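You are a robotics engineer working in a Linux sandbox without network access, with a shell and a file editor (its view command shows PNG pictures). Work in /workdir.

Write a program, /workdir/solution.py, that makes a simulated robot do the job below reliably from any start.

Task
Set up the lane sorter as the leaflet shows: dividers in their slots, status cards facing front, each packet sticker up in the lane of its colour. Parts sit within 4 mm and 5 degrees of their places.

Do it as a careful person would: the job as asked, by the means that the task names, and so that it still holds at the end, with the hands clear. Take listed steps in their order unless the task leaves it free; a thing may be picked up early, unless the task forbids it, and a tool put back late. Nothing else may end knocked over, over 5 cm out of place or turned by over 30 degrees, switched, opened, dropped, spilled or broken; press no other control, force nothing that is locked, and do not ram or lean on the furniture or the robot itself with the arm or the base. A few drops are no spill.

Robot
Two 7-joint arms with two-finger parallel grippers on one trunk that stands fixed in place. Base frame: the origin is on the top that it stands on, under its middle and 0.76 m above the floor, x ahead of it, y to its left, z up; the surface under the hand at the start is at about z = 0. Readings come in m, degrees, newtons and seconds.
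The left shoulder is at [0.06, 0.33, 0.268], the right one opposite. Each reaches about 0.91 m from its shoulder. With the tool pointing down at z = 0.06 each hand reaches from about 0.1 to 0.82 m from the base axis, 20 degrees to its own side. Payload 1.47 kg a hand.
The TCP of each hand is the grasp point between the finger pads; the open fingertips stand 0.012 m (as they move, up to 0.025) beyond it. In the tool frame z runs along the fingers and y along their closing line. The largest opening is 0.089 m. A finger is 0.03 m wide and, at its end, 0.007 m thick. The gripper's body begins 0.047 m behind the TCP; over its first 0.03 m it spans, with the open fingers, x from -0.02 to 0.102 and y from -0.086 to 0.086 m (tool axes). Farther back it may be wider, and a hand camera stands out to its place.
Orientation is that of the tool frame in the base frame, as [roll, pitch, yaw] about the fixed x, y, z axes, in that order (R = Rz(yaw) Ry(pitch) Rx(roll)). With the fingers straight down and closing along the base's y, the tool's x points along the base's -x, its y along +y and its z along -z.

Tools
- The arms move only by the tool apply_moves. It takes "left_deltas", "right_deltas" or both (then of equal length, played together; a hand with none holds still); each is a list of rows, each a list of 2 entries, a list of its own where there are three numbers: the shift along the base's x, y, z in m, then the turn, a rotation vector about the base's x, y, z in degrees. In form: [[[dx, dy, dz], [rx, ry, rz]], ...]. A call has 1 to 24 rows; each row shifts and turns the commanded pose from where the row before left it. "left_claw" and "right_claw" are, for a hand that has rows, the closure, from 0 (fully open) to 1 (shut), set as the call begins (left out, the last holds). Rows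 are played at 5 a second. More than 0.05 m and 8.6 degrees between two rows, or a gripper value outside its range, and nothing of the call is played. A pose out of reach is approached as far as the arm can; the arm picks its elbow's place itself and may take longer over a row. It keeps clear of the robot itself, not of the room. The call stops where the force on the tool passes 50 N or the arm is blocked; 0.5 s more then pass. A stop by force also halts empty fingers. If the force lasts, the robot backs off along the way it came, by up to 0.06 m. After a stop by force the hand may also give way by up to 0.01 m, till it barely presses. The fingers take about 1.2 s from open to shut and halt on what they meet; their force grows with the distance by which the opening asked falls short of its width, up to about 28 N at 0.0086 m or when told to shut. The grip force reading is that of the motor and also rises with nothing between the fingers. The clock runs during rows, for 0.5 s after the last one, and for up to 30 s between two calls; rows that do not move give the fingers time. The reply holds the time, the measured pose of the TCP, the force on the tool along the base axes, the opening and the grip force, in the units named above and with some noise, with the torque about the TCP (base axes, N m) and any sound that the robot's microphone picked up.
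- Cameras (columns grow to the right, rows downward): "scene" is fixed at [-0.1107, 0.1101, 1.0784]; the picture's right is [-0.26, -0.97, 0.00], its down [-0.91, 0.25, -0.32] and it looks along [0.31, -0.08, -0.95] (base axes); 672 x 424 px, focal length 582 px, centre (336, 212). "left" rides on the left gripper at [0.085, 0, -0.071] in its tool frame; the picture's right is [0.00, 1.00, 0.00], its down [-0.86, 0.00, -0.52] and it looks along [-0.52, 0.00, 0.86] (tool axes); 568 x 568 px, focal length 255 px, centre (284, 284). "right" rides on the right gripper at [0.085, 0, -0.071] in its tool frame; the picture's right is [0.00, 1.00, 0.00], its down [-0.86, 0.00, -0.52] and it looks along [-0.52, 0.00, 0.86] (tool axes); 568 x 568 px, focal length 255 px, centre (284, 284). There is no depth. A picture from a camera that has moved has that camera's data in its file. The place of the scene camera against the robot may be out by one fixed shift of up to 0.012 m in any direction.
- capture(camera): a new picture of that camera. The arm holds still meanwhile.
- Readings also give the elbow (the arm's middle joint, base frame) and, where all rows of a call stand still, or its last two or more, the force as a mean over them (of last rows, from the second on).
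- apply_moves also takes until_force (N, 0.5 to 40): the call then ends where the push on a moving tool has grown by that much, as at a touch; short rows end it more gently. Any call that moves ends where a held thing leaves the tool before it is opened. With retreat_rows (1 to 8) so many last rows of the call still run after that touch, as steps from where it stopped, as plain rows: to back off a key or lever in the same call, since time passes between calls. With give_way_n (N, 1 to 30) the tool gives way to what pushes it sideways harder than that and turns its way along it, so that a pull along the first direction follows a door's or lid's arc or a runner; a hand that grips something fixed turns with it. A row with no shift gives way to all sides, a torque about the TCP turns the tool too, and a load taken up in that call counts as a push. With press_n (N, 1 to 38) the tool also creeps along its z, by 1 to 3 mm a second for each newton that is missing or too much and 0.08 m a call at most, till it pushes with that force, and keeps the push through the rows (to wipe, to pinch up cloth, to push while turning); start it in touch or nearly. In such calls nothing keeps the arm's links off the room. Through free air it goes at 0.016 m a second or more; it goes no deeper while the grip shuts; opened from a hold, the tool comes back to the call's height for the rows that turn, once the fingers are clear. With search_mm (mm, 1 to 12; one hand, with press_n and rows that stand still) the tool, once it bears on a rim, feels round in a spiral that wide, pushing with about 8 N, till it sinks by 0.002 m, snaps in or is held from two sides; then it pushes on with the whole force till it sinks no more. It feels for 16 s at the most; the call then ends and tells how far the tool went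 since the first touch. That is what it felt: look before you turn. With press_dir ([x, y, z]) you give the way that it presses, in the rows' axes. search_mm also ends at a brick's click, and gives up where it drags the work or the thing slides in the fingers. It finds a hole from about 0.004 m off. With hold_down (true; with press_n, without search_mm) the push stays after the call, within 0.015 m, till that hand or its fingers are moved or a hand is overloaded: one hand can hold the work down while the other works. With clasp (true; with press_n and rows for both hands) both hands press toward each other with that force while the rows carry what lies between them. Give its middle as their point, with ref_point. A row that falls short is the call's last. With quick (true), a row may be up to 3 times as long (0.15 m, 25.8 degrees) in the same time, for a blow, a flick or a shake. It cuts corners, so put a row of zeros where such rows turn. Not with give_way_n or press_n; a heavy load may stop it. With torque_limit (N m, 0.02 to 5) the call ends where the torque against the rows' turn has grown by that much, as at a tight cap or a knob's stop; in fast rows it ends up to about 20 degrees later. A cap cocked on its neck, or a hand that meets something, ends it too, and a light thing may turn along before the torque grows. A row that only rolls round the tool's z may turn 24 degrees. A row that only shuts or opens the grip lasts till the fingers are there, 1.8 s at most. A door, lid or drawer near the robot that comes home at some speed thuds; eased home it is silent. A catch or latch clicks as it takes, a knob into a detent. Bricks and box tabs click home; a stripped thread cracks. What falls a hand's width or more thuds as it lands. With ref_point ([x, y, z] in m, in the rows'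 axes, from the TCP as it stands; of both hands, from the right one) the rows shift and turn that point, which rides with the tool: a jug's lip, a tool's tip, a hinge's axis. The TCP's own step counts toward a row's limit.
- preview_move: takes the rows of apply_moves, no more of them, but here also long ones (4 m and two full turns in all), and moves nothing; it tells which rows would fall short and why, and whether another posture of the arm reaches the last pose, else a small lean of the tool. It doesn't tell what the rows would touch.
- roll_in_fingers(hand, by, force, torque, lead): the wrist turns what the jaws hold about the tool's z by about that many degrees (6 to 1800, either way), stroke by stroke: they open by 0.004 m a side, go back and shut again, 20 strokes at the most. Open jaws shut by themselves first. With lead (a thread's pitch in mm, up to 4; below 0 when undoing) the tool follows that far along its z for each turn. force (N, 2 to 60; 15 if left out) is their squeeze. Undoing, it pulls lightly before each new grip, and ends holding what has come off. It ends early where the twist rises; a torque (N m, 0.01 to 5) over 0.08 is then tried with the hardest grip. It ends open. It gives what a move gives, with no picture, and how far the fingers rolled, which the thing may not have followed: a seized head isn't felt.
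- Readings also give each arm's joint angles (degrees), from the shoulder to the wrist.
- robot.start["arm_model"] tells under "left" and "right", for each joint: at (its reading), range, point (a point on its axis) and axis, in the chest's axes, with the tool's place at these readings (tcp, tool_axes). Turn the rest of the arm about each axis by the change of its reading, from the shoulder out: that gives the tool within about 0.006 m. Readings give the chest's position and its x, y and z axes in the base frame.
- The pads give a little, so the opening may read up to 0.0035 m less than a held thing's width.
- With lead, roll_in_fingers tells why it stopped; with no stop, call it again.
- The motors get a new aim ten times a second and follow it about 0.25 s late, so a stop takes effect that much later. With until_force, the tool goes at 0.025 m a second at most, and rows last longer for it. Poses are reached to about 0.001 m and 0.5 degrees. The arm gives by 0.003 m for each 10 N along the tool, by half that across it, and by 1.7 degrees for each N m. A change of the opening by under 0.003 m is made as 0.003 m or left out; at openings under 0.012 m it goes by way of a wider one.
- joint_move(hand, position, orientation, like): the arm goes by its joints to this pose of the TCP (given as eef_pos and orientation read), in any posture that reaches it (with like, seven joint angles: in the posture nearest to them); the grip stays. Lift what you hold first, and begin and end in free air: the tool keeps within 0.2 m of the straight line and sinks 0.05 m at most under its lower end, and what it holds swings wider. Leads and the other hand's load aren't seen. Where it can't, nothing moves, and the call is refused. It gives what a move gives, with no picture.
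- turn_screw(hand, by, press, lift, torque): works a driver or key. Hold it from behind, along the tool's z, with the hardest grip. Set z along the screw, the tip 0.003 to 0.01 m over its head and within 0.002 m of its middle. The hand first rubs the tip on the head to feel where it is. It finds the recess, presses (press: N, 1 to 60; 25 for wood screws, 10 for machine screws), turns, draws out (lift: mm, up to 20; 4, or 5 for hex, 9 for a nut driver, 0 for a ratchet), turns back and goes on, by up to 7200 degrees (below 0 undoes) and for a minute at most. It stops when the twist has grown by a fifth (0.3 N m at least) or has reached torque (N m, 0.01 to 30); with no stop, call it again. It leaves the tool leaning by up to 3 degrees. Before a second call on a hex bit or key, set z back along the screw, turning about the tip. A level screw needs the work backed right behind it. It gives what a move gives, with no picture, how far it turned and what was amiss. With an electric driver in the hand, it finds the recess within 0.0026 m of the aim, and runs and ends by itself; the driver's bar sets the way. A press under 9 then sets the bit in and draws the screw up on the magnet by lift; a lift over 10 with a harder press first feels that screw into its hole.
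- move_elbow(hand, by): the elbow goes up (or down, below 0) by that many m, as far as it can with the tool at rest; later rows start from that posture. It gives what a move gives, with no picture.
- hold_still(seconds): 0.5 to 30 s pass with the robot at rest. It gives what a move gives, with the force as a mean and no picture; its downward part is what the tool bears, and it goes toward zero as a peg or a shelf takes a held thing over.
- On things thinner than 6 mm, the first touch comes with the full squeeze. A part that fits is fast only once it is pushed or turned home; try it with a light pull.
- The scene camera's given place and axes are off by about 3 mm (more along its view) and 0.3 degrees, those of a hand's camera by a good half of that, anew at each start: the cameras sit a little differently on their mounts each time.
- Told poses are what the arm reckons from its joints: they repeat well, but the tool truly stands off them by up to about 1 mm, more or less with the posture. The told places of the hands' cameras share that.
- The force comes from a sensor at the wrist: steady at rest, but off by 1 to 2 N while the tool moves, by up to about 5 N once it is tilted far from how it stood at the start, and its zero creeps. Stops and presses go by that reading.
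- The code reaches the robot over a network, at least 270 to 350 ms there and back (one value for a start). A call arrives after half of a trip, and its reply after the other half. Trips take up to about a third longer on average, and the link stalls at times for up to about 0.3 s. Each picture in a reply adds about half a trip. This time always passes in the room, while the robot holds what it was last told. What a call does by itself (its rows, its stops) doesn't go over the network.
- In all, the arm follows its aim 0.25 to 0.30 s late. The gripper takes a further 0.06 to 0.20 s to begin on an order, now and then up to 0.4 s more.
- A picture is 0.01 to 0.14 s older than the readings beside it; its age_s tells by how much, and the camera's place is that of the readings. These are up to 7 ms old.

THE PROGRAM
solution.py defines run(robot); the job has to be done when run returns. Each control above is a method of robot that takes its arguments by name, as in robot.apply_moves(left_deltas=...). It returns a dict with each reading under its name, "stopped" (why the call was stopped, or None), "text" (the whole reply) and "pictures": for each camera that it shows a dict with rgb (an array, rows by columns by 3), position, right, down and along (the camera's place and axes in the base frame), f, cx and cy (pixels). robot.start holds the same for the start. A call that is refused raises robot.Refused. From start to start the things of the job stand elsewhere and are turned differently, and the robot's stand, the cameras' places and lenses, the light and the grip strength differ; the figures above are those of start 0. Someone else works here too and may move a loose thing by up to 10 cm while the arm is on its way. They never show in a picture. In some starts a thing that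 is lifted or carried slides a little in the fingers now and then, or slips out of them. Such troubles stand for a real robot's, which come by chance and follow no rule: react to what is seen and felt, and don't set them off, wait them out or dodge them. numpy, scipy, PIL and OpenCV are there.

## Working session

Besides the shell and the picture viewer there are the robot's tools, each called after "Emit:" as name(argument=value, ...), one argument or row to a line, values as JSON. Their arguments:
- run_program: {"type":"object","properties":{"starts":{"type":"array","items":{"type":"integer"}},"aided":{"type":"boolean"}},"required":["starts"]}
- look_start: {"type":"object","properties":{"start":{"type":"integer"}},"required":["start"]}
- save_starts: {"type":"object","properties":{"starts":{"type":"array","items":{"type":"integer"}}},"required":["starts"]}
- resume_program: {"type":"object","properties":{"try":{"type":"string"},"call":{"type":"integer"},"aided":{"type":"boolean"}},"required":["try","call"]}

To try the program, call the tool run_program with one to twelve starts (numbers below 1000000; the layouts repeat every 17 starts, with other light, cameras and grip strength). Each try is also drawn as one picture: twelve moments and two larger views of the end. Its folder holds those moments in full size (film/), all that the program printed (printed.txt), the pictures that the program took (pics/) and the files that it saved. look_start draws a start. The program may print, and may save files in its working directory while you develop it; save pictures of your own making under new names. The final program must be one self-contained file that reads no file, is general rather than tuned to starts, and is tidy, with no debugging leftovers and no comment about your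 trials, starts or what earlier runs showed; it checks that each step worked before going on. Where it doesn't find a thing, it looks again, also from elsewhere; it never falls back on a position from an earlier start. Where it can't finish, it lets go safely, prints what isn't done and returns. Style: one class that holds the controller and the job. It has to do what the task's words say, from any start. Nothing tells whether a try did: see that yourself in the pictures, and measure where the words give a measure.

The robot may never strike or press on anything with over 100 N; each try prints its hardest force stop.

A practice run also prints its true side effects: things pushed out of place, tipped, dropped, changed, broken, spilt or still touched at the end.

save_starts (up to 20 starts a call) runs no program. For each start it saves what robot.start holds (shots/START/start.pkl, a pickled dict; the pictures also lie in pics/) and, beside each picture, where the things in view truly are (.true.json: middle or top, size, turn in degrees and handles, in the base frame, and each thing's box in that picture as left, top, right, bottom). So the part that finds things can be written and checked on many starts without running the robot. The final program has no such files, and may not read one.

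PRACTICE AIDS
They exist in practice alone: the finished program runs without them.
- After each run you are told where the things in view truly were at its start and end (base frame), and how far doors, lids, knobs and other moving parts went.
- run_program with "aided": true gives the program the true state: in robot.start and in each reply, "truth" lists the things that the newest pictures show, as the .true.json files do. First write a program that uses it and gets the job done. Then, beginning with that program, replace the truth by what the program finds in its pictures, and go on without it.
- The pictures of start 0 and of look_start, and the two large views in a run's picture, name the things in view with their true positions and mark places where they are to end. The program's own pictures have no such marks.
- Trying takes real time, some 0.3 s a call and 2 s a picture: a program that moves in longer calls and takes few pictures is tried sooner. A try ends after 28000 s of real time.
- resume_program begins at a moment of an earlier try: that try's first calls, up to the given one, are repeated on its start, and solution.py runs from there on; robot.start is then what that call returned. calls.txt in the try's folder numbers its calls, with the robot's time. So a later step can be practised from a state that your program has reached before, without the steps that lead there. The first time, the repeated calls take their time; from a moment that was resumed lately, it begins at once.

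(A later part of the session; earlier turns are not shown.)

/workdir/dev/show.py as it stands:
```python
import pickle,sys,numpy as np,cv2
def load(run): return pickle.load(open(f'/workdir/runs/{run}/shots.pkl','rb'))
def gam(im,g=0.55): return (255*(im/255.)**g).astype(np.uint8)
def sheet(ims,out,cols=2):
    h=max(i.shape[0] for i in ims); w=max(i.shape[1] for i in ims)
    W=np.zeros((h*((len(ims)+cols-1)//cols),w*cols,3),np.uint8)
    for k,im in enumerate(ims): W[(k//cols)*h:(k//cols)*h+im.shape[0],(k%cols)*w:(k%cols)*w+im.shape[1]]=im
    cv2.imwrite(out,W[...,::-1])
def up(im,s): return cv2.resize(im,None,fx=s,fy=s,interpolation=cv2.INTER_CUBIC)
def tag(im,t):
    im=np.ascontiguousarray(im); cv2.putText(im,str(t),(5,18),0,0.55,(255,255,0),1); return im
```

```bash
cd /workdir; python3 - <<'E'
import pickle,numpy as np
d=pickle.load(open('shots/0/start.pkl','rb'))
print(d.keys())
import pprint; pprint.pprint(d['arm_model'],width=200,compact=True)
print({k:(v if k!='rgb' else v.shape) for k,v in d['pictures']['left'].items()})
E
cat shots/0/pics/*left.true.json | head -c 1500; grep -v HELD runs/007_start13/log.txt | cut -c1-190 | head -60
```

```text
dict_keys(['stopped', 'text', 'time_s', 'left_eef_pos', 'left_orientation', 'left_force', 'left_wrist_torque', 'left_finger_gap', 'left_grasp_force', 'left_joint angles', 'left_elbow', 'right_eef_pos', 'right_orientation', 'right_force', 'right_wrist_torque', 'right_finger_gap', 'right_grasp_force', 'right_joint angles', 'right_elbow', 'chest position', 'chest axes', 'pictures', 'arm_model'])
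{'left': {'at': [63.59, -38.18, -48.34, 132.27, -28.28, 77.0, -150.87],
          'axis': [[0.0, 0.0, -1.0], [0.8956, 0.4448, 0.0], [0.275, -0.5537, -0.786], [0.3342, 0.8216, -0.4618], [-0.8521, 0.4728, 0.2246], [0.4852, 0.8744, -0.0002], [-0.0002, 0.0003, 1.0]],
          'point': [[0.06, 0.33, 0.0], [0.06, 0.33, 0.0], [-0.0206, 0.4922, 0.2303], [0.0268, 0.4851, 0.2519], [0.3498, 0.3478, 0.2415], [0.3498, 0.3478, 0.2415], [0.4163, 0.3109, 0.1445]],
          'range': [[-175.0, 175.0], [-116.0, 118.0], [-175.0, 175.0], [-3.0, 181.0], [-175.0, 175.0], [-95.0, 178.0], [-175.0, 175.0]],
          'slides': [False, False, False, False, False, False, False],
          'tcp': [0.4163, 0.3109, -0.0053],
          'tool_axes': [[-1.0, -0.0018, -0.0002], [-0.0018, 1.0, -0.0003], [0.0002, -0.0003, -1.0]]},
 'right': {'at': [53.65, -17.43, -15.22, 119.61, -4.62, 77.34, -139.95],
           'axis': [[0.0, 0.0, 1.0], [-0.8054, 0.5927, 0.0], [-0.1775, -0.2412, 0.9541], [-0.6287, 0.7737, 0.0786], [0.746, 0.6285, -0.2202], [-0.6443, 0.7647, 0.0001], [-0.0009, -0.0006, -1.0]],
           'point': [[0.06, -0.33, 0.0], [0.06, -0.33, 0.0], [0.008, -0.4007, 0.2796], [0.0477, -0.3699, 0.2948], [0.3203, -0.1485, 0.2947], [0.3203, -0.1485, 0.2947], [0.3783, -0.0996, 0.1976]],
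           'range': [[-175.0, 175.0], [-116.0, 118.0], [-175.0, 175.0], [-3.0, 181.0], [-175.0, 175.0], [-95.0, 178.0], [-175.0, 175.0]],
           'slides': [False, False, False, False, False, False, False],
           'tcp': [0.3782, -0.0996, 0.0478],
           'tool_axes': [[-1.0, -0.0012, 0.0009], [-0.0012, 1.0, -0.0006], [-0.0009, -0.0006, -1.0]]}}
{'position': array([0.3311, 0.31  , 0.3345]), 'right': array([-9.e-04,  1.e+00,  0.e+00]), 'down': array([8.563e-01, 7.000e-04, 5.165e-01]), 'along': array([ 5.165e-01,  4.000e-04, -8.563e-01]), 'f': 254.9, 'cx': 284.0, 'cy': 284.0, 'age_s': 0.027, 'rgb': (568, 568, 3)}
{"time_s": 0.0, "things": [{"name": "lane sorter base", "centre": [0.199, -0.021, 0.053], "size": [0.396, 0.178, 0.105], "yaw": -92.0, "tilt": 0, "foot_top_z": [0.0, 0.105], "box": [0, 0, 152, 91]}, {"name": "short lane divider", "centre": [0.301, 0.411, 0.042], "size": [0.003, 0.158, 0.065], "yaw": -90.0, "tilt": 0, "foot_top_z": [0.009, 0.074], "box": [366, 0, 425, 189]}, {"name": "short lane divider", "centre": [0.3, 0.366, 0.042], "size": [0.003, 0.158, 0.065], "yaw": -90.0, "tilt": 0, "foot_top_z": [0.009, 0.074], "box": [328, 0, 363, 189]}, {"name": "short lane divider", "centre": [0.3, 0.321, 0.042], "size": [0.003, 0.158, 0.065], "yaw": -90.0, "tilt": 0, "foot_top_z": [0.009, 0.074], "box": [290, 0, 300, 189]}, {"name": "yellow status card", "centre": [0.275, 0.248, 0.039], "size": [0.078, 0.002, 0.06], "yaw": -90.0, "tilt": 0, "foot_top_z": [0.009, 0.069], "box": [153, 47, 259, 67]}, {"name": "blue status card", "centre": [0.375, 0.247, 0.039], "size": [0.078, 0.002, 0.06], "yaw": -90.0, "tilt": 0, "foot_top_z": [0.009, 0.069], "box": [179, 174, 263, 185]}, {"name": "green status card", "centre": [0.225, 0.248, 0.039], "size": [0.078, 0.002, 0.06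], "yaw": -90.0, "tilt": 0, "foot_top_z": [0.009, 0.069]}, {"name": "red status card", "centre": [0.325, 0.247, 0.039], "size": [0.078, 0.002, 0.06], "yaw": -90.0, "tilt": 0, "foot_top_z": [0.009, 0.069], "box": [168, 123, 261, 126]}, {"name": "yellow-stickered packet", "centre": [0.404, -0.418, 0.024], "size": [0.052, 0.124,l t 2.0 [0.3  0.36 0.33] [45.  0.  0.] err [-0.3 -0.8  0.5] [ 0.1 -0.2  0.3] q [  38  -55  -26  137  -21   95 -114] F [-0.4, 0.0, -0.2] gap 0.0887 0.1 
r t 4.0 [ 0.29 -0.04  0.35] [0. 0. 0.] err [-0.3 -0.4 -1.3] [-0.1 -0.1 -0.1] q [  14  -25   30  118   12   84 -140] F [0.0, -0.6, -0.4] gap 0.0887 0.0 
r t 6.2 [ 0.413 -0.049  0.3  ] [  0. -20.   0.] err [-0.2  0.1  0.5] [0.1 0.2 0.2] q [   6  -20   34  127   -2   54 -140] F [0.3, -0.1, -1.0] gap 0.0887 0.0 
r t 8.7 [0.2  0.01 0.22] [-30.   0.   0.] err [-0.3 -0.9  0.2] [-0.1 -0.3 -0.1] q [  16  -28   46  137   22   66 -101] F [0.2, -0.1, -0.2] gap 0.0887 0.1 
r t 12.4 [0.2  0.01 0.22] [-120.    0.    0.] err [-0.3  0.8  0.3] [0.1 0.  0. ] q [ -3 -42  59 135  36  73 -24] F [0.0, -0.1, 0.2] gap 0.0887 0.1 
r t 16.3 [0.2  0.01 0.22] [-210.    0.    0.] err [ 0.2 -0.3  0.7] [0.  0.3 0. ] q [-16 -60  63 133  50  87  54] F [0.2, 0.3, 0.4] gap 0.0887 0.0 
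r t 21.0 [ 0.33 -0.37  0.25] [-90.   0.   0.] err [-0.2  0.5 -0.5] [0.1 0.  0. ] q [ -3 -41  -4 148  -3  73 -95] F [0.0, 0.0, 0.1] gap 0.0887 0.2 
l t 25.1 [0.2  0.01 0.22] [30.  0.  0.] err [ 0.6  1.4 -0.3] [ 0.2  0.1 -0.5] q [ 59 -24   7 141   3  62 -86] F [-0.3, 0.1, -0.1] gap 0.0887 0.1 
l t 29.7 [0.2  0.01 0.22] [120.   0.   0.] err [-0.7 -0.9 -1.5] [0.  0.  0.2] q [ 43 -24  21 141  10  63  -2] F [-0.2, 0.1, 0.1] gap 0.0887 0.1 
l t 33.4 [0.2  0.01 0.22] [210.   0.   0.] err [0.1 1.  0.2] [-0.2 -0.1  0.1] q [ 27 -29  35 140  18  65  81] F [0.0, 0.2, 0.2] gap 0.0887 0.0 
l t 37.6 [0.34  0.365 0.19 ] [180.   0.   0.] err [-0.2 -0.4  0.1] [ 0.  -0.1 -0.2] q [ 12 -38 -18 155 -12  62   4] F [-0.1, -0.1, -0.2] gap 0.0241 0.1 
l t 39.5 [0.34  0.365 0.1  ] [180.   0.   0.] err [-0.1 -0.6  0.6] [-0.1  0.   0.1] q [ 12 -27 -21 164 -14  42   3] F [0.0, 0.0, 0.1] gap 0.0241 0.0 
l t 40.5 [0.34  0.365 0.075] [180.   0.   0.] err [0.9 0.4 0.2] [0.  0.  0.1] q [ 12 -21 -22 165 -14  35   2] F [0.1, 0.1, -0.2] gap 0.0241 0.1 
l t 42.1 [0.341 0.365 0.075] [180.   0.   0.] err [-0.3  0.  -0.4] [0.  0.1 0.1] q [ 12 -21 -22 165 -14  35   2] F [0.1, 0.0, -0.1] gap 0.0027 24.8 
l t 44.4 [0.34  0.365 0.11 ] [180.   0.   0.] err [-0.1  0.5 -0.2] [0.  0.1 0.1] q [ 11 -28 -21 163 -14  44   3] F [-0.1, -0.1, -0.6] gap 0.0027 24.7 
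l t 45.9 [0.34  0.365 0.2  ] [180.   0.   0.] err [0.2 0.1 0.4] [ 0.1  0.  -0.2] q [ 13 -39 -18 154 -12  64   4] F [0.0, -0.1, -0.1] gap 0.0027 24.9 
l t 50.0 [ 0.215 -0.084  0.2  ] [189.   0.   0.] err [ 0.7  0.2 -0.4] [-0.1 -0.1 -0.3] q [ 33  -4  36 126   3  58  76] F [0.1, -0.1, -0.7] gap 0.0027 24.6 
l t 51.8 [ 0.215 -0.084  0.175] [189.   0.   0.] err [-0.6 -0.6  0.5] [-0.1  0.1  0.4] q [ 33  -2  36 128   2  53  77] F [0.0, -0.1, -0.4] gap 0.0027 24.7 
l t 53.3 [ 0.215 -0.084  0.15 ] [189.   0.   0.] err [ 0.5 -0.5  0.2] [ 0.4  0.  -0.2] q [ 33   1  36 130  -1  50  79] F [0.2, 0.0, -0.5] gap 0.0027 24.9 
l t 57.4 [ 0.215 -0.084  0.072] [189.   0.   0.] err [-0.4  0.5  7.7] [-0.1  0.   0. ] q [ 35  10  35 134  -9  38  85] F [0.0, 0.1, 0.5] gap 0.0027 25.2 
l t 59.6 [ 0.214 -0.083  0.08 ] [189.   0.   0.] err [ 0.  -0.1  0. ] [0. 0. 0.] q [ 35  10  35 134  -9  38  85] F [0.0, 0.2, 0.0] gap 0.0201 0.0 
l t 61.1 [ 0.215 -0.084  0.19 ] [189.   0.   0.] err [-0.4  0.7 -0.4] [-0.1  0.1  0.1] q [ 33  -4  36 127   3  56  76] F [0.1, -0.3, -0.3] gap 0.0201 0.0 
l t 65.0 [0.34 0.41 0.19] [180.   0.   0.] err [0.4 0.  0.4] [ 0.  -0.1  0.1] q [  8 -36 -22 153 -15  62  -3] F [0.3, -0.1, 0.0] gap 0.0241 0.1 
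l t 67.0 [0.34 0.41 0.1 ] [180.   0.   0.] err [ 0.6 -0.3 -0.3] [ 0.  -0.2 -0.1] q [  8 -24 -26 162 -16  42  -4] F [-0.1, 0.0, 0.1] gap 0.0241 0.0 
l t 68.0 [0.34  0.41  0.075] [180.   0.   0.] err [-0.2 -0.1  0.3] [ 0.  -0.1 -0.1] q [  8 -20 -27 164 -16  35  -4] F [-0.1, -0.1, 0.2] gap 0.0241 0.0 
l t 69.6 [0.34  0.41  0.075] [180.   0.   0.] err [ 0.3  0.  -0.4] [0.  0.4 0. ] q [  8 -20 -28 164 -16  34  -5] F [-0.1, 0.0, -0.1] gap 0.0027 25.2 
l t 71.1 [0.34 0.41 0.11] [180.   0.   0.] err [ 0.2 -0.6  0.5] [ 0.   0.  -0.2] q [  7 -27 -25 162 -16  44  -4] F [0.0, 0.0, -0.5] gap 0.0027 25.1 
l t 72.6 [0.34 0.41 0.2 ] [180.   0.   0.] err [-0.2  0.5 -0.4] [ 0.  -0.4 -0. ] q [  8 -37 -22 152 -14  64  -3] F [-0.1, 0.0, -0.7] gap 0.0027 25.6 
l t 76.5 [0.2  0.01 0.2 ] [189.   0.   0.] err [-0.5 -0.1 -0.7] [0.1 0.3 0.1] q [ 30 -26  33 143  16  60  62] F [0.0, 0.1, -0.3] gap 0.0027 24.8 
l t 78.3 [0.2   0.01  0.175] [189.   0.   0.] err [ 0.3 -0.5  0.2] [ 0.1 -0.1  0.1] q [ 30 -24  35 145  16  56  62] F [-0.1, 0.0, -0.4] gap 0.0027 24.6 
l t 80.0 [0.2  0.01 0.15] [189.   0.   0.] err [-0.1  0.1 -0.1] [ 0.1 -0.1  0.1] q [ 30 -21  36 148  16  50  63] F [-0.7, 0.6, -0.5] gap 0.0027 24.8 
l t 84.1 [0.2   0.01  0.072] [189.   0.   0.] err [0.1 0.  8.1] [0.1 0.1 0.1] q [ 27 -10  41 153  11  35  68] F [-0.3, 0.3, 0.8] gap 0.0027 24.5 
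l t 85.7 [0.2  0.01 0.08] [189.   0.   0.] err [ 0.   0.1 -0.1] [-0.5  0.1  0.1] q [ 27 -10  41 153  11  35  67] F [0.0, 0.0, 0.1] gap 0.0201 0.0 
l t 87.2 [0.2  0.01 0.19] [189.   0.   0.] err [-0.3  0.9  0.9] [0.  0.2 0.2] q [ 30 -26  34 144  16  59  61] F [0.0, -0.2, -0.2] gap 0.0201 0.1 
l t 90.8 [0.34  0.455 0.19 ] [180.   0.   0.] err [-0.3  0.2 -0.8] [ 0.2 -0.3  0. ] q [  5 -34 -27 151 -17  61  -9] F [0.1, 0.2, -0.2] gap 0.0241 0.0 
l t 92.8 [0.34  0.455 0.1  ] [180.   0.   0.] err [ 0.5 -1.   0.1] [ 0.2  0.  -0.5] q [  5 -22 -31 159 -18  41 -10] F [0.1, 0.2, 0.1] gap 0.0241 0.1 
l t 93.8 [0.34  0.455 0.075] [180.   0.   0.] err [0.  1.  0.1] [-0.3 -0.1  0. ] q [  7 -17 -34 160 -16  35 -13] F [-0.2, -0.1, -0.2] gap 0.0241 0.1 
l t 95.5 [0.34  0.456 0.075] [180.   0.   0.] err [ 0.5 -1.2 -0.1] [ 0.  -0.1  0. ] q [  7 -17 -33 161 -16  35 -12] F [-0.2, 0.1, 0.1] gap 0.0027 25.2 
l t 96.9 [0.34  0.455 0.11 ] [180.   0.   0.] err [-0.8  0.8  0.1] [-0.2  0.3  0.1] q [  5 -24 -31 159 -18  43 -11] F [-0.2, 0.0, -0.6] gap 0.0027 25.2 
l t 98.4 [0.34  0.455 0.2  ] [180.   0.   0.] err [ 0.4 -0.6  0.7] [ 0.3 -0.1 -0.1] q [  5 -35 -26 150 -17  63  -9] F [0.1, 0.1, -0.7] gap 0.0027 24.8 
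l t 101.3 [0.185 0.104 0.2  ] [189.   0.   0.] err [ 0.1  0.7 -1.2] [-0.1  0.2 -0.3] q [ 29 -48  28 157  22  70  50] F [0.0, 0.1, -0.7] gap 0.0027 24.8 
r t 107.3 [ 0.185 -0.17   0.28 ] [-270.  -45.    0.] err [ 1.1 -0.3 -0.3] [ 0.  -0.   0.4] q [-30 -83   8 166  50 114  74] F [0.8, -0.5, -0.8] gap 0.0887 0.1 
r t 110.2 [ 0.36 -0.41  0.27] [-270.    0.    0.] err [-0.1  0.2  0.3] [ 0.  -0.5 -0.4] q [-46 -37  24 140  15  75  60] F [-0.3, -0.2, 0.3] gap 0.0887 0.1 
l t 111.3 [0.185 0.104 0.175] [189.   0.   0.] err [0.6 0.1 0.4] [-0.1  0.   0.2] q [ 30 -47  29 160  23  65  49] F [0.0, 0.3, -0.5] gap 0.0027 25.2 
l t 112.8 [0.185 0.104 0.15 ] [189.   0.   0.] err [-0.8 -0.1 -0.6] [-0.1  0.2 -0.3] q [ 30 -44  32 163  25  60  50] F [-0.1, 0.2, -0.7] gap 0.0027 24.9 
l t 116.9 [0.185 0.104 0.072] [189.   0.   0.] err [0.4 0.1 7.9] [ 0.2 -0.1  0.1] q [ 30 -32  38 169  30  42  49] F [-0.5, 1.0, 0.7] gap 0.0031 24.7 
l t 118.5 [0.186 0.104 0.08 ] [189.   0.   0.] err [ 0.   0.1 -0.1] [ 0.  -0.1  0.1] q [ 30 -32  38 169  30  42  49] F [-0.1, 0.2, -0.2] gap 0.0201 0.0 
l t 119.9 [0.185 0.104 0.19 ] [189.   0.   0.] err [ 0.5 -0.8  0.1] [ 0.   0.  -0.1] q [ 29 -48  28 158  22  68  50] F [-0.2, -0.2, -0.1] gap 0.0201 0.1 
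l t 123.5 [0.315 0.292 0.19 ] [270.   0.   0.] err [ 0.1  0.7 -0.3] [ 0.1 -0.2 -0.4] q [-12 -44  18 158  14  66  86] F [-0.1, 0.0, -0.3] gap 0.0201 0.1 
l t 125.4 [0.315 0.292 0.1  ] [270.   0.   0.] err [ 0.4 -0.2  0.8] [0.  0.3 0. ] q [-11 -33  23 168  17  45  86] F [-0.2, 0.0, 0.0] gap 0.0201 0.0 
l t 126.5 [0.315 0.292 0.072] [270.   0.   0.] err [-1.2  0.5 -1.1] [0.  0.2 0. ] q [-11 -27  24 170  18  36  86] F [-0.7, 0.4, -0.8] gap 0.0201 0.0 
l t 128.1 [0.314 0.292 0.071] [270.   0.   0.] err [ 1.5 -0.6  0.5] [ 0.  -0.3  0.1] q [-11 -27  24 170  19  36  85] F [0.3, 0.0, -0.1] gap 0.002 24.2 
l t 129.6 [0.315 0.292 0.11 ] [270.   0.   0.] err [-0.9 -0.3  0.7] [0.  0.1 0.3] q [-11 -36  22 168  17  47  86] F [-0.3, 0.1, -0.5] gap 0.002 24.1 
l t 131.1 [0.315 0.292 0.22 ] [270.   0.   0.] err [-0.8  0.5 -0.8] [0.  0.2 0. ] q [-12 -46  17 155  13  71  86] F [-0.1, 0.1, -0.4] gap 0.002 24.3 
l t 136.3 [ 0.138 -0.144  0.22 ] [99.  0.  0.] err [ 6.  13.8 -0.8] [ 5.2 -0.2 -0.1] q [ 37   0  43 118   0  62   4] F [0.1, 0.2, -0.6] gap 0.002 24.1 NOTE ['left hand out of reach, approach
l t 137.4 [ 0.138 -0.144  0.185] [99.  0.  0.] err [ 6.4 14.2 34.1] [ 5.3 -0.2 -0.1] q [ 37   0  43 118   0  62   4] F [0.1, 0.1, -0.5] gap 0.002 24.6 NOTE ['left hand out of reach, approach
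l t 139.1 [ 0.138 -0.144  0.175] [99.  0.  0.] err [ 6.4 14.2 44.1] [ 5.3 -0.2 -0.1] q [ 37   0  43 118   0  62   4] F [0.1, 0.1, -0.5] gap 0.002 24.0 NOTE ['left hand out of reach, approach
l t 140.2 [ 0.138 -0.144  0.13 ] [99.  0.  0.] err [ 6.4 14.2 89.1] [ 5.3 -0.2 -0.1] q [ 37   0  43 118   0  62   4] F [0.1, 0.1, -0.5] gap 0.002 24.2 NOTE ['left hand out of reach, approach
l t 141.8 [ 0.145 -0.13   0.219] [104.   0.   0.] err [-0.1  0.  -0.1] [ 0.  -0.2 -0.1] q [ 37   0  43 118   0  62   4] F [0.0, 0.1, -0.3] gap 0.0201 0.0 
l t 142.9 [ 0.138 -0.144  0.22 ] [104.   0.   0.] err [ 6.3 14.2 -1. ] [ 0.  -0.2 -0.1] q [ 37   0  43 118   0  62   4] F [0.1, 0.2, -0.3] gap 0.0201 0.0 NOTE ['left hand out of reach, appro
```

```bash
cd /workdir; cat > /tmp/v.py <<'E'
import sys; sys.path.insert(0,'/workdir/dev')
from show import *
S=load('007_start7')
print([(i,s[0]) for i,s in enumerate(S)])
ims=[tag(gam(s[2]['rgb'],0.7)[::-1,::-1],f'{i} {s[0]}') for i,s in enumerate(S) if i in (0,1,2,5,9,10)]
sheet(ims,'/workdir/view/a.png',3)
E
python3 /tmp/v.py
```

```text
[(0, 'survey'), (1, 'leaflet'), (2, 'cal'), (3, 'cal'), (4, 'cal'), (5, 'tray'), (6, 'cal'), (7, 'cal'), (8, 'cal'), (9, 'rack'), (10, 'hover'), (11, 'after'), (12, 'rack'), (13, 'hover'), (14, 'after'), (15, 'rack'), (16, 'inspect'), (17, 'hover'), (18, 'after'), (19, 'rack'), (20, 'hover'), (21, 'after'), (22, 'rack'), (23, 'hover'), (24, 'lost')]
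```

View /workdir/view/a.png

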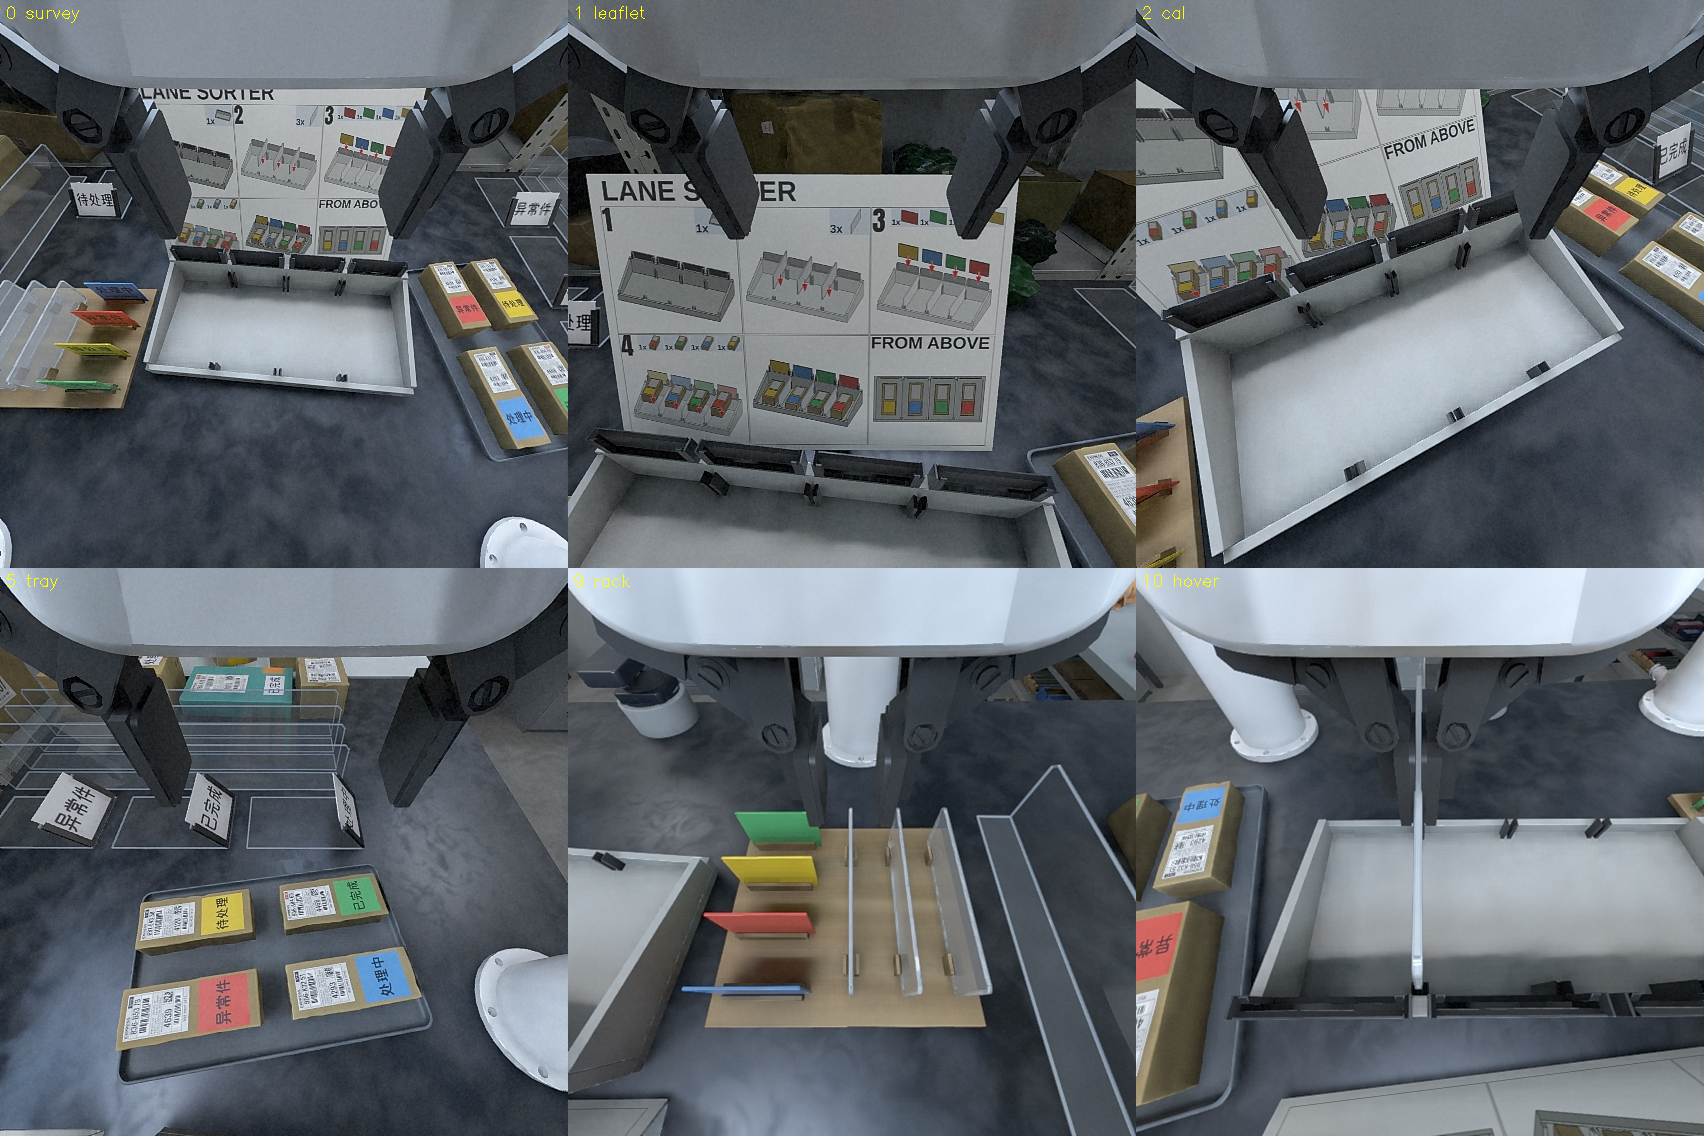

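```bash
cd /workdir; cat > /tmp/v.py <<'E'
import sys; sys.path.insert(0,'/workdir/dev')
from show import *
ims=[]
for r in (3,8,9,13):
    S=load(f'007_start{r}')
    ims+=[tag(gam(s[2]['rgb'],0.8)[::-1,::-1][80:],f'{r}: {i} {s[0]}') for i,s in enumerate(S) if i in (0,1,9)]
sheet(ims,'/workdir/view/a.png',3)
E
python3 /tmp/v.py; python3 - <<'E'
import json,glob,numpy as np
for s in range(17):
    T={}
    for f in glob.glob(f'/workdir/shots/{s}/pics/*.true.json'):
        for t in json.load(open(f))['things']:
            T.setdefault(t['name'],t)
    if not T: continue
    o=f'{s:2d} '
    for n,k in (('lane sorter base','B'),('divider rack','R'),('lane sorter leaflet','L'),('yellow-stickered packet','y'),('blue-stickered packet','b'),('green-stickered packet','g'),('red-stickered packet','r')):
        if n in T: t=T[n]; o+=f"{k}({t['centre'][0]*1000:.0f},{t['centre'][1]*1000:.0f},{t['yaw']+90:.0f}) "
    print(o)
print(list(T))
E
```

```text
 0 B(199,-21,-2) R(300,316,0) L(504,-38,-2) y(404,-418,7) b(238,-353,7) g(249,-438,7) r(393,-333,7) 
 1 B(241,-33,-11) R(258,316,1) L(513,-41,-3) y(403,-432,-1) b(249,-342,-1) g(247,-428,-1) r(405,-346,-1) 
 2 B(278,-149,7) R(272,213,-1) L(526,-121,-5) y(457,-522,3) b(297,-444,3) g(301,-530,3) r(452,-436,3) 
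 3 B(314,71,5) R(340,410,0) L(549,65,2) y(462,-339,-7) b(318,-235,-7) g(308,-321,-7) r(473,-254,-7) 
 4 B(259,-100,9) R(380,263,-1) L(571,-93,-2) y(484,-472,0) b(329,-385,0) g(328,-471,0) r(485,-386,0) 
 5 B(359,14,-8) R(340,360,0) L(598,31,0) y(465,-353,0) b(309,-268,0) g(309,-354,0) r(465,-267,0) 
 6 B(209,-49,5) R(290,310,0) L(522,-31,1) y(408,-428,2) b(249,-349,2) g(252,-435,2) r(405,-342,2) 
 7 B(364,-39,-5) R(340,310,0) L(581,-30,0) y(428,-419,9) b(261,-357,9) g(274,-442,9) r(415,-333,9) 
 8 B(265,18,-46) R(340,368,0) L(593,2,-1) y(411,-383,1) b(254,-299,1) g(255,-385,1) r(410,-297,1) 
 9 B(271,13,213) R(340,360,0) L(581,35,3) y(463,-357,0) b(307,-271,0) g(307,-357,0) r(463,-271,0) 
11 B(232,-40,27) R(290,310,0) L(531,-23,2) y(390,-432,-4) b(241,-335,-4) g(235,-420,-4) r(397,-346,-4) 
12 B(276,-91,-8) R(340,260,0) L(580,-69,-2) y(410,-483,-7) b(266,-378,-7) g(255,-463,-7) r(421,-398,-7) 
13 B(199,10,189) R(340,360,0) L(513,1,-11) y(442,-385,-1) b(287,-298,-1) g(286,-384,-1) r(443,-299,-1) 
14 B(260,-43,194) R(290,310,0) L(529,-6,-4) y(458,-431,1) b(301,-347,1) g(302,-433,1) r(457,-345,1) 
15 B(224,56,-19) R(323,409,1) L(539,55,0) y(390,-340,-5) b(242,-242,-5) g(235,-327,-5) r(397,-254,-5) 
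16 B(223,13,23) R(340,360,0) L(576,7,7) y(465,-386,-2) b(313,-294,-2) g(309,-380,-2) r(468,-300,-2) 
['lane sorter base', 'short lane divider', 'yellow status card', 'blue status card', 'green status card', 'red status card', 'yellow-stickered packet', 'blue-stickered packet', 'green-stickered packet', 'red-stickered packet', 'lane sorter leaflet', 'divider rack', 'packet tray', 'left end divider']
```

View /workdir/view/a.png

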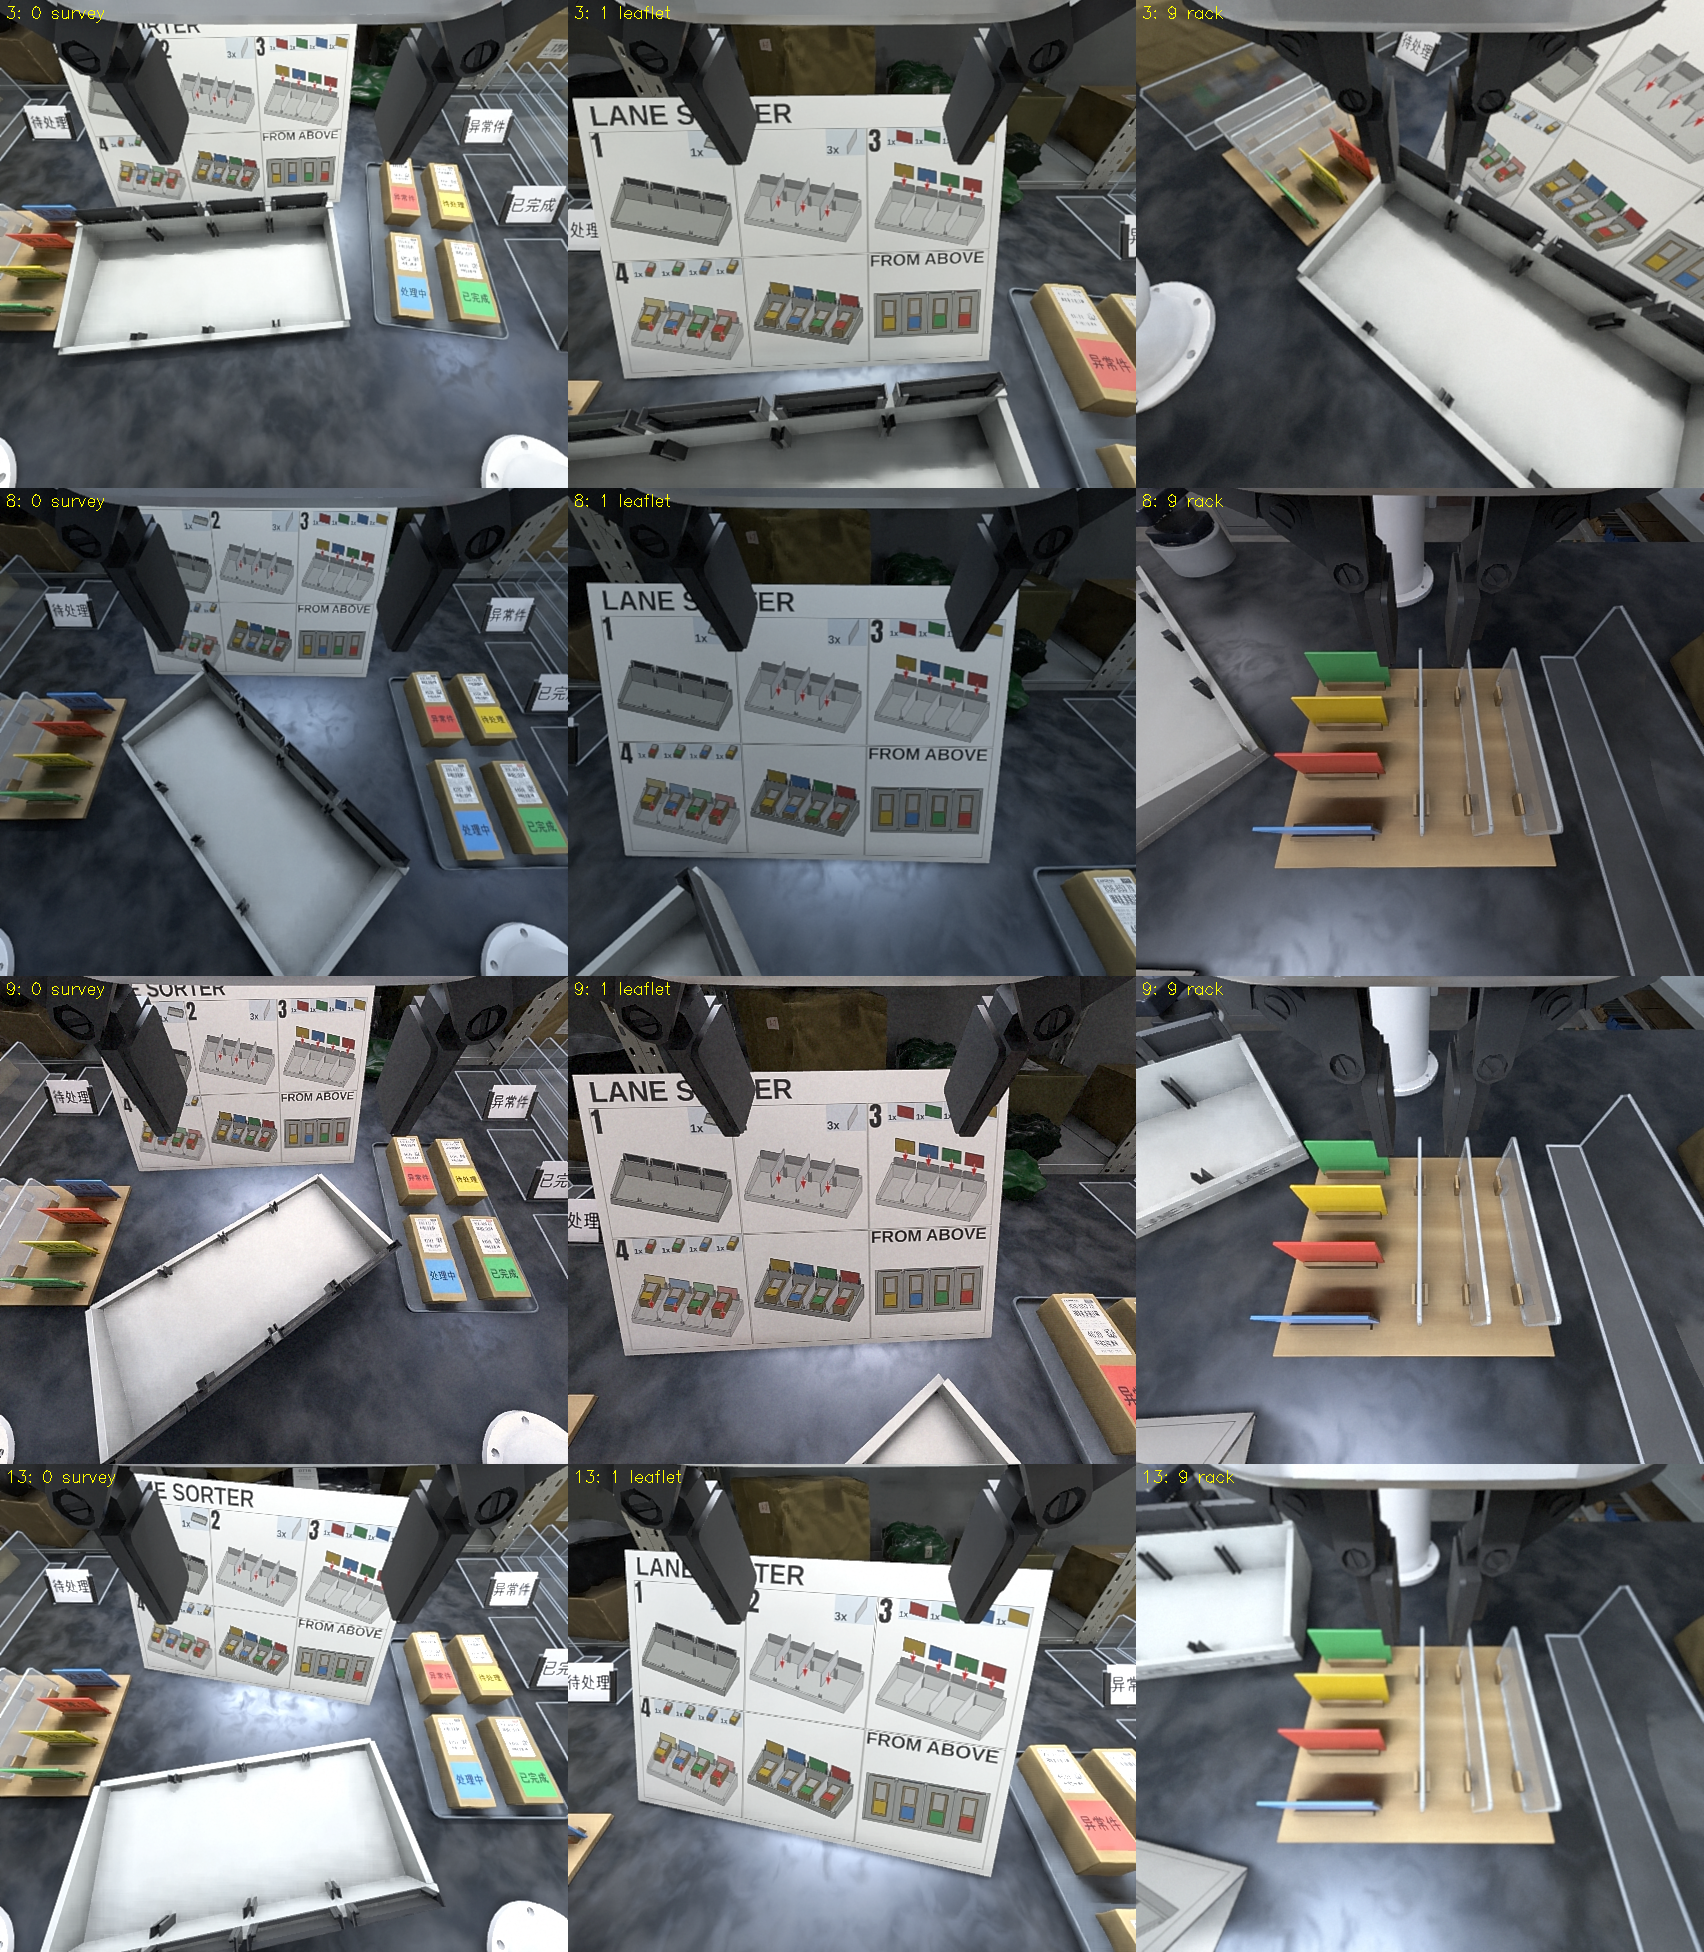

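```bash
cd /workdir; cat > /tmp/v.py <<'E'
import sys; sys.path.insert(0,'/workdir/dev')
from show import *
S=load('007_start8'); S2=load('007_start9')
print([(i,s[0]) for i,s in enumerate(S)])
ims=[tag(up(s[2]['rgb'][::-1,::-1][90:],1.0),f'{i} {s[0]}') for i,s in enumerate(S) if i in (17,18,19,29,30,32)]
ims+=[tag(up(s[2]['rgb'][::-1,::-1][90:],1.0),f'{i} {s[0]}') for i,s in enumerate(S2) if i in (18,41,42)]
sheet(ims,'/workdir/view/a.png',3)
E
python3 /tmp/v.py
```

```text
[(0, 'survey'), (1, 'leaflet'), (2, 'cal'), (3, 'cal'), (4, 'cal'), (5, 'tray'), (6, 'cal'), (7, 'cal'), (8, 'cal'), (9, 'rack'), (10, 'hover'), (11, 'after'), (12, 'rack'), (13, 'hover'), (14, 'after'), (15, 'rack'), (16, 'inspect'), (17, 'hover'), (18, 'after'), (19, 'rack'), (20, 'hover'), (21, 'after'), (22, 'rack'), (23, 'hover'), (24, 'after'), (25, 'rack'), (26, 'hover'), (27, 'after'), (28, 'rack'), (29, 'hover'), (30, 'after'), (31, 'pk'), (32, 'hover'), (33, 'after'), (34, 'pk'), (35, 'hover'), (36, 'after'), (37, 'pk'), (38, 'hover'), (39, 'after'), (40, 'pk'), (41, 'hover'), (42, 'after')]
```

View /workdir/view/a.png

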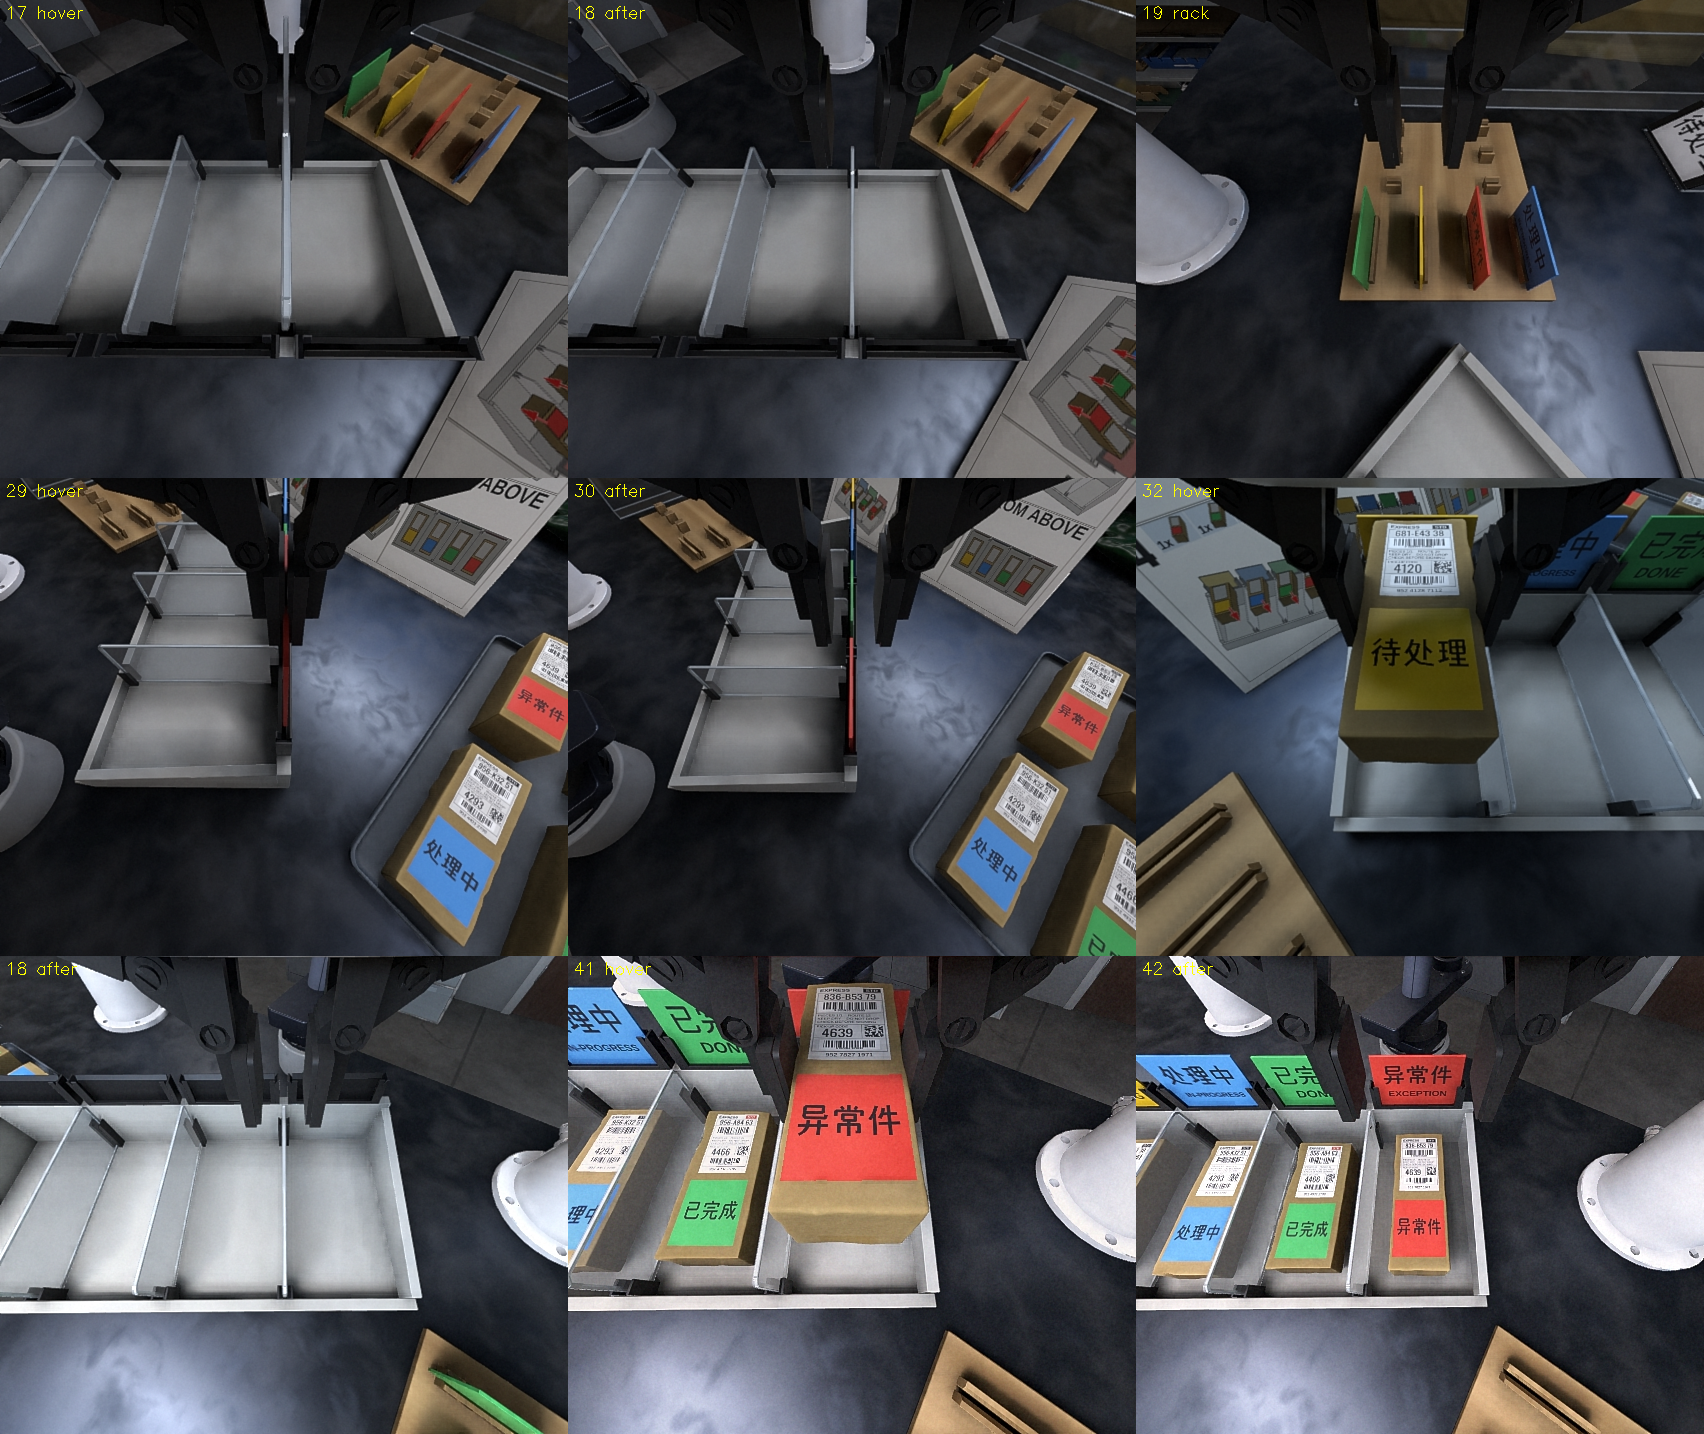

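```bash
cd /workdir; cat > /tmp/v.py <<'E'
import sys; sys.path.insert(0,'/workdir/dev')
from show import *; import ba_base as B
x=pickle.load(open('dev/ba.pkl','rb'))
print(x[:10].round(2),{n:float(round(v,1)) for n,v in zip(B.names,x[10:])})
S=load('007_start9'); S7=load('007_start7')
def crop(s,x0,y0,w,h,k): return up(gam(s[2]['rgb'][::-1,::-1],0.6)[y0:y0+h,x0:x0+w],k)
ims=[crop(S[42],200,170,170,110,4),crop(S7[1],230,430,170,110,4),crop(S[9],240,230,170,110,4),crop(S[9],260,350,170,110,4),crop(S[18],100,190,170,110,4),crop(S[19],190,250,226,146,3)]
sheet(ims,'/workdir/view/a.png',2)
for t in S[5][4]:
    if 'packet' in t['name'] or 'rack' in t['name']: print(t)
E
python3 /tmp/v.py
```

```text
[ 1.9717e+02 -2.1360e+01 -1.8900e+00 -1.9300e+00 -1.0900e+00 -2.0900e+00
  1.1000e-01  1.4000e-01 -5.0000e-02  3.9000e-01] {'xo': -88.0, 'xi': -79.9, 'xb': 80.0, 'xB': 89.4, 'yo': 197.9, 'yi': 189.8, 'zf': 14.6, 'zfw': 27.9, 'zb': 75.7, 'zs0': 40.1, 'zs1': 69.7, 'pitch': 94.9, 'rd': 8.9, 'ri': 2.0, 'ro': 5.6, 'rz0': 39.8, 'rz1': 55.8, 'ch': 2.1, 'hx1': 89.0, 'hx0': 79.0, 'hz': 104.8, 'hy': 43.4, 'hyt': 43.6, 'hyb': 40.0, 'ly0': 35.0, 'ly1': 40.0, 'lx': 79.5, 'lz': 104.0, 'hxb': 90.2}
{'name': 'yellow-stickered packet', 'centre': [0.463, -0.357, 0.024], 'size': [0.052, 0.124, 0.04], 'yaw': -90.0, 'tilt': 0, 'foot_top_z': [0.004, 0.044]}
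{'name': 'blue-stickered packet', 'centre': [0.307, -0.271, 0.02], 'size': [0.05, 0.13, 0.031], 'yaw': -90.0, 'tilt': 0, 'foot_top_z': [0.004, 0.035]}
{'name': 'green-stickered packet', 'centre': [0.307, -0.357, 0.022], 'size': [0.054, 0.12, 0.035], 'yaw': -90.0, 'tilt': 0, 'foot_top_z': [0.004, 0.039]}
{'name': 'red-stickered packet', 'centre': [0.463, -0.271, 0.027], 'size': [0.048, 0.126, 0.046], 'yaw': -90.0, 'tilt': 0, 'foot_top_z': [0.004, 0.05]}
{'name': 'packet tray', 'centre': [0.385, -0.314, 0.007], 'size': [0.19, 0.31, 0.014], 'yaw': -90.0, 'tilt': 0, 'foot_top_z': [0.0, 0.014]}
```

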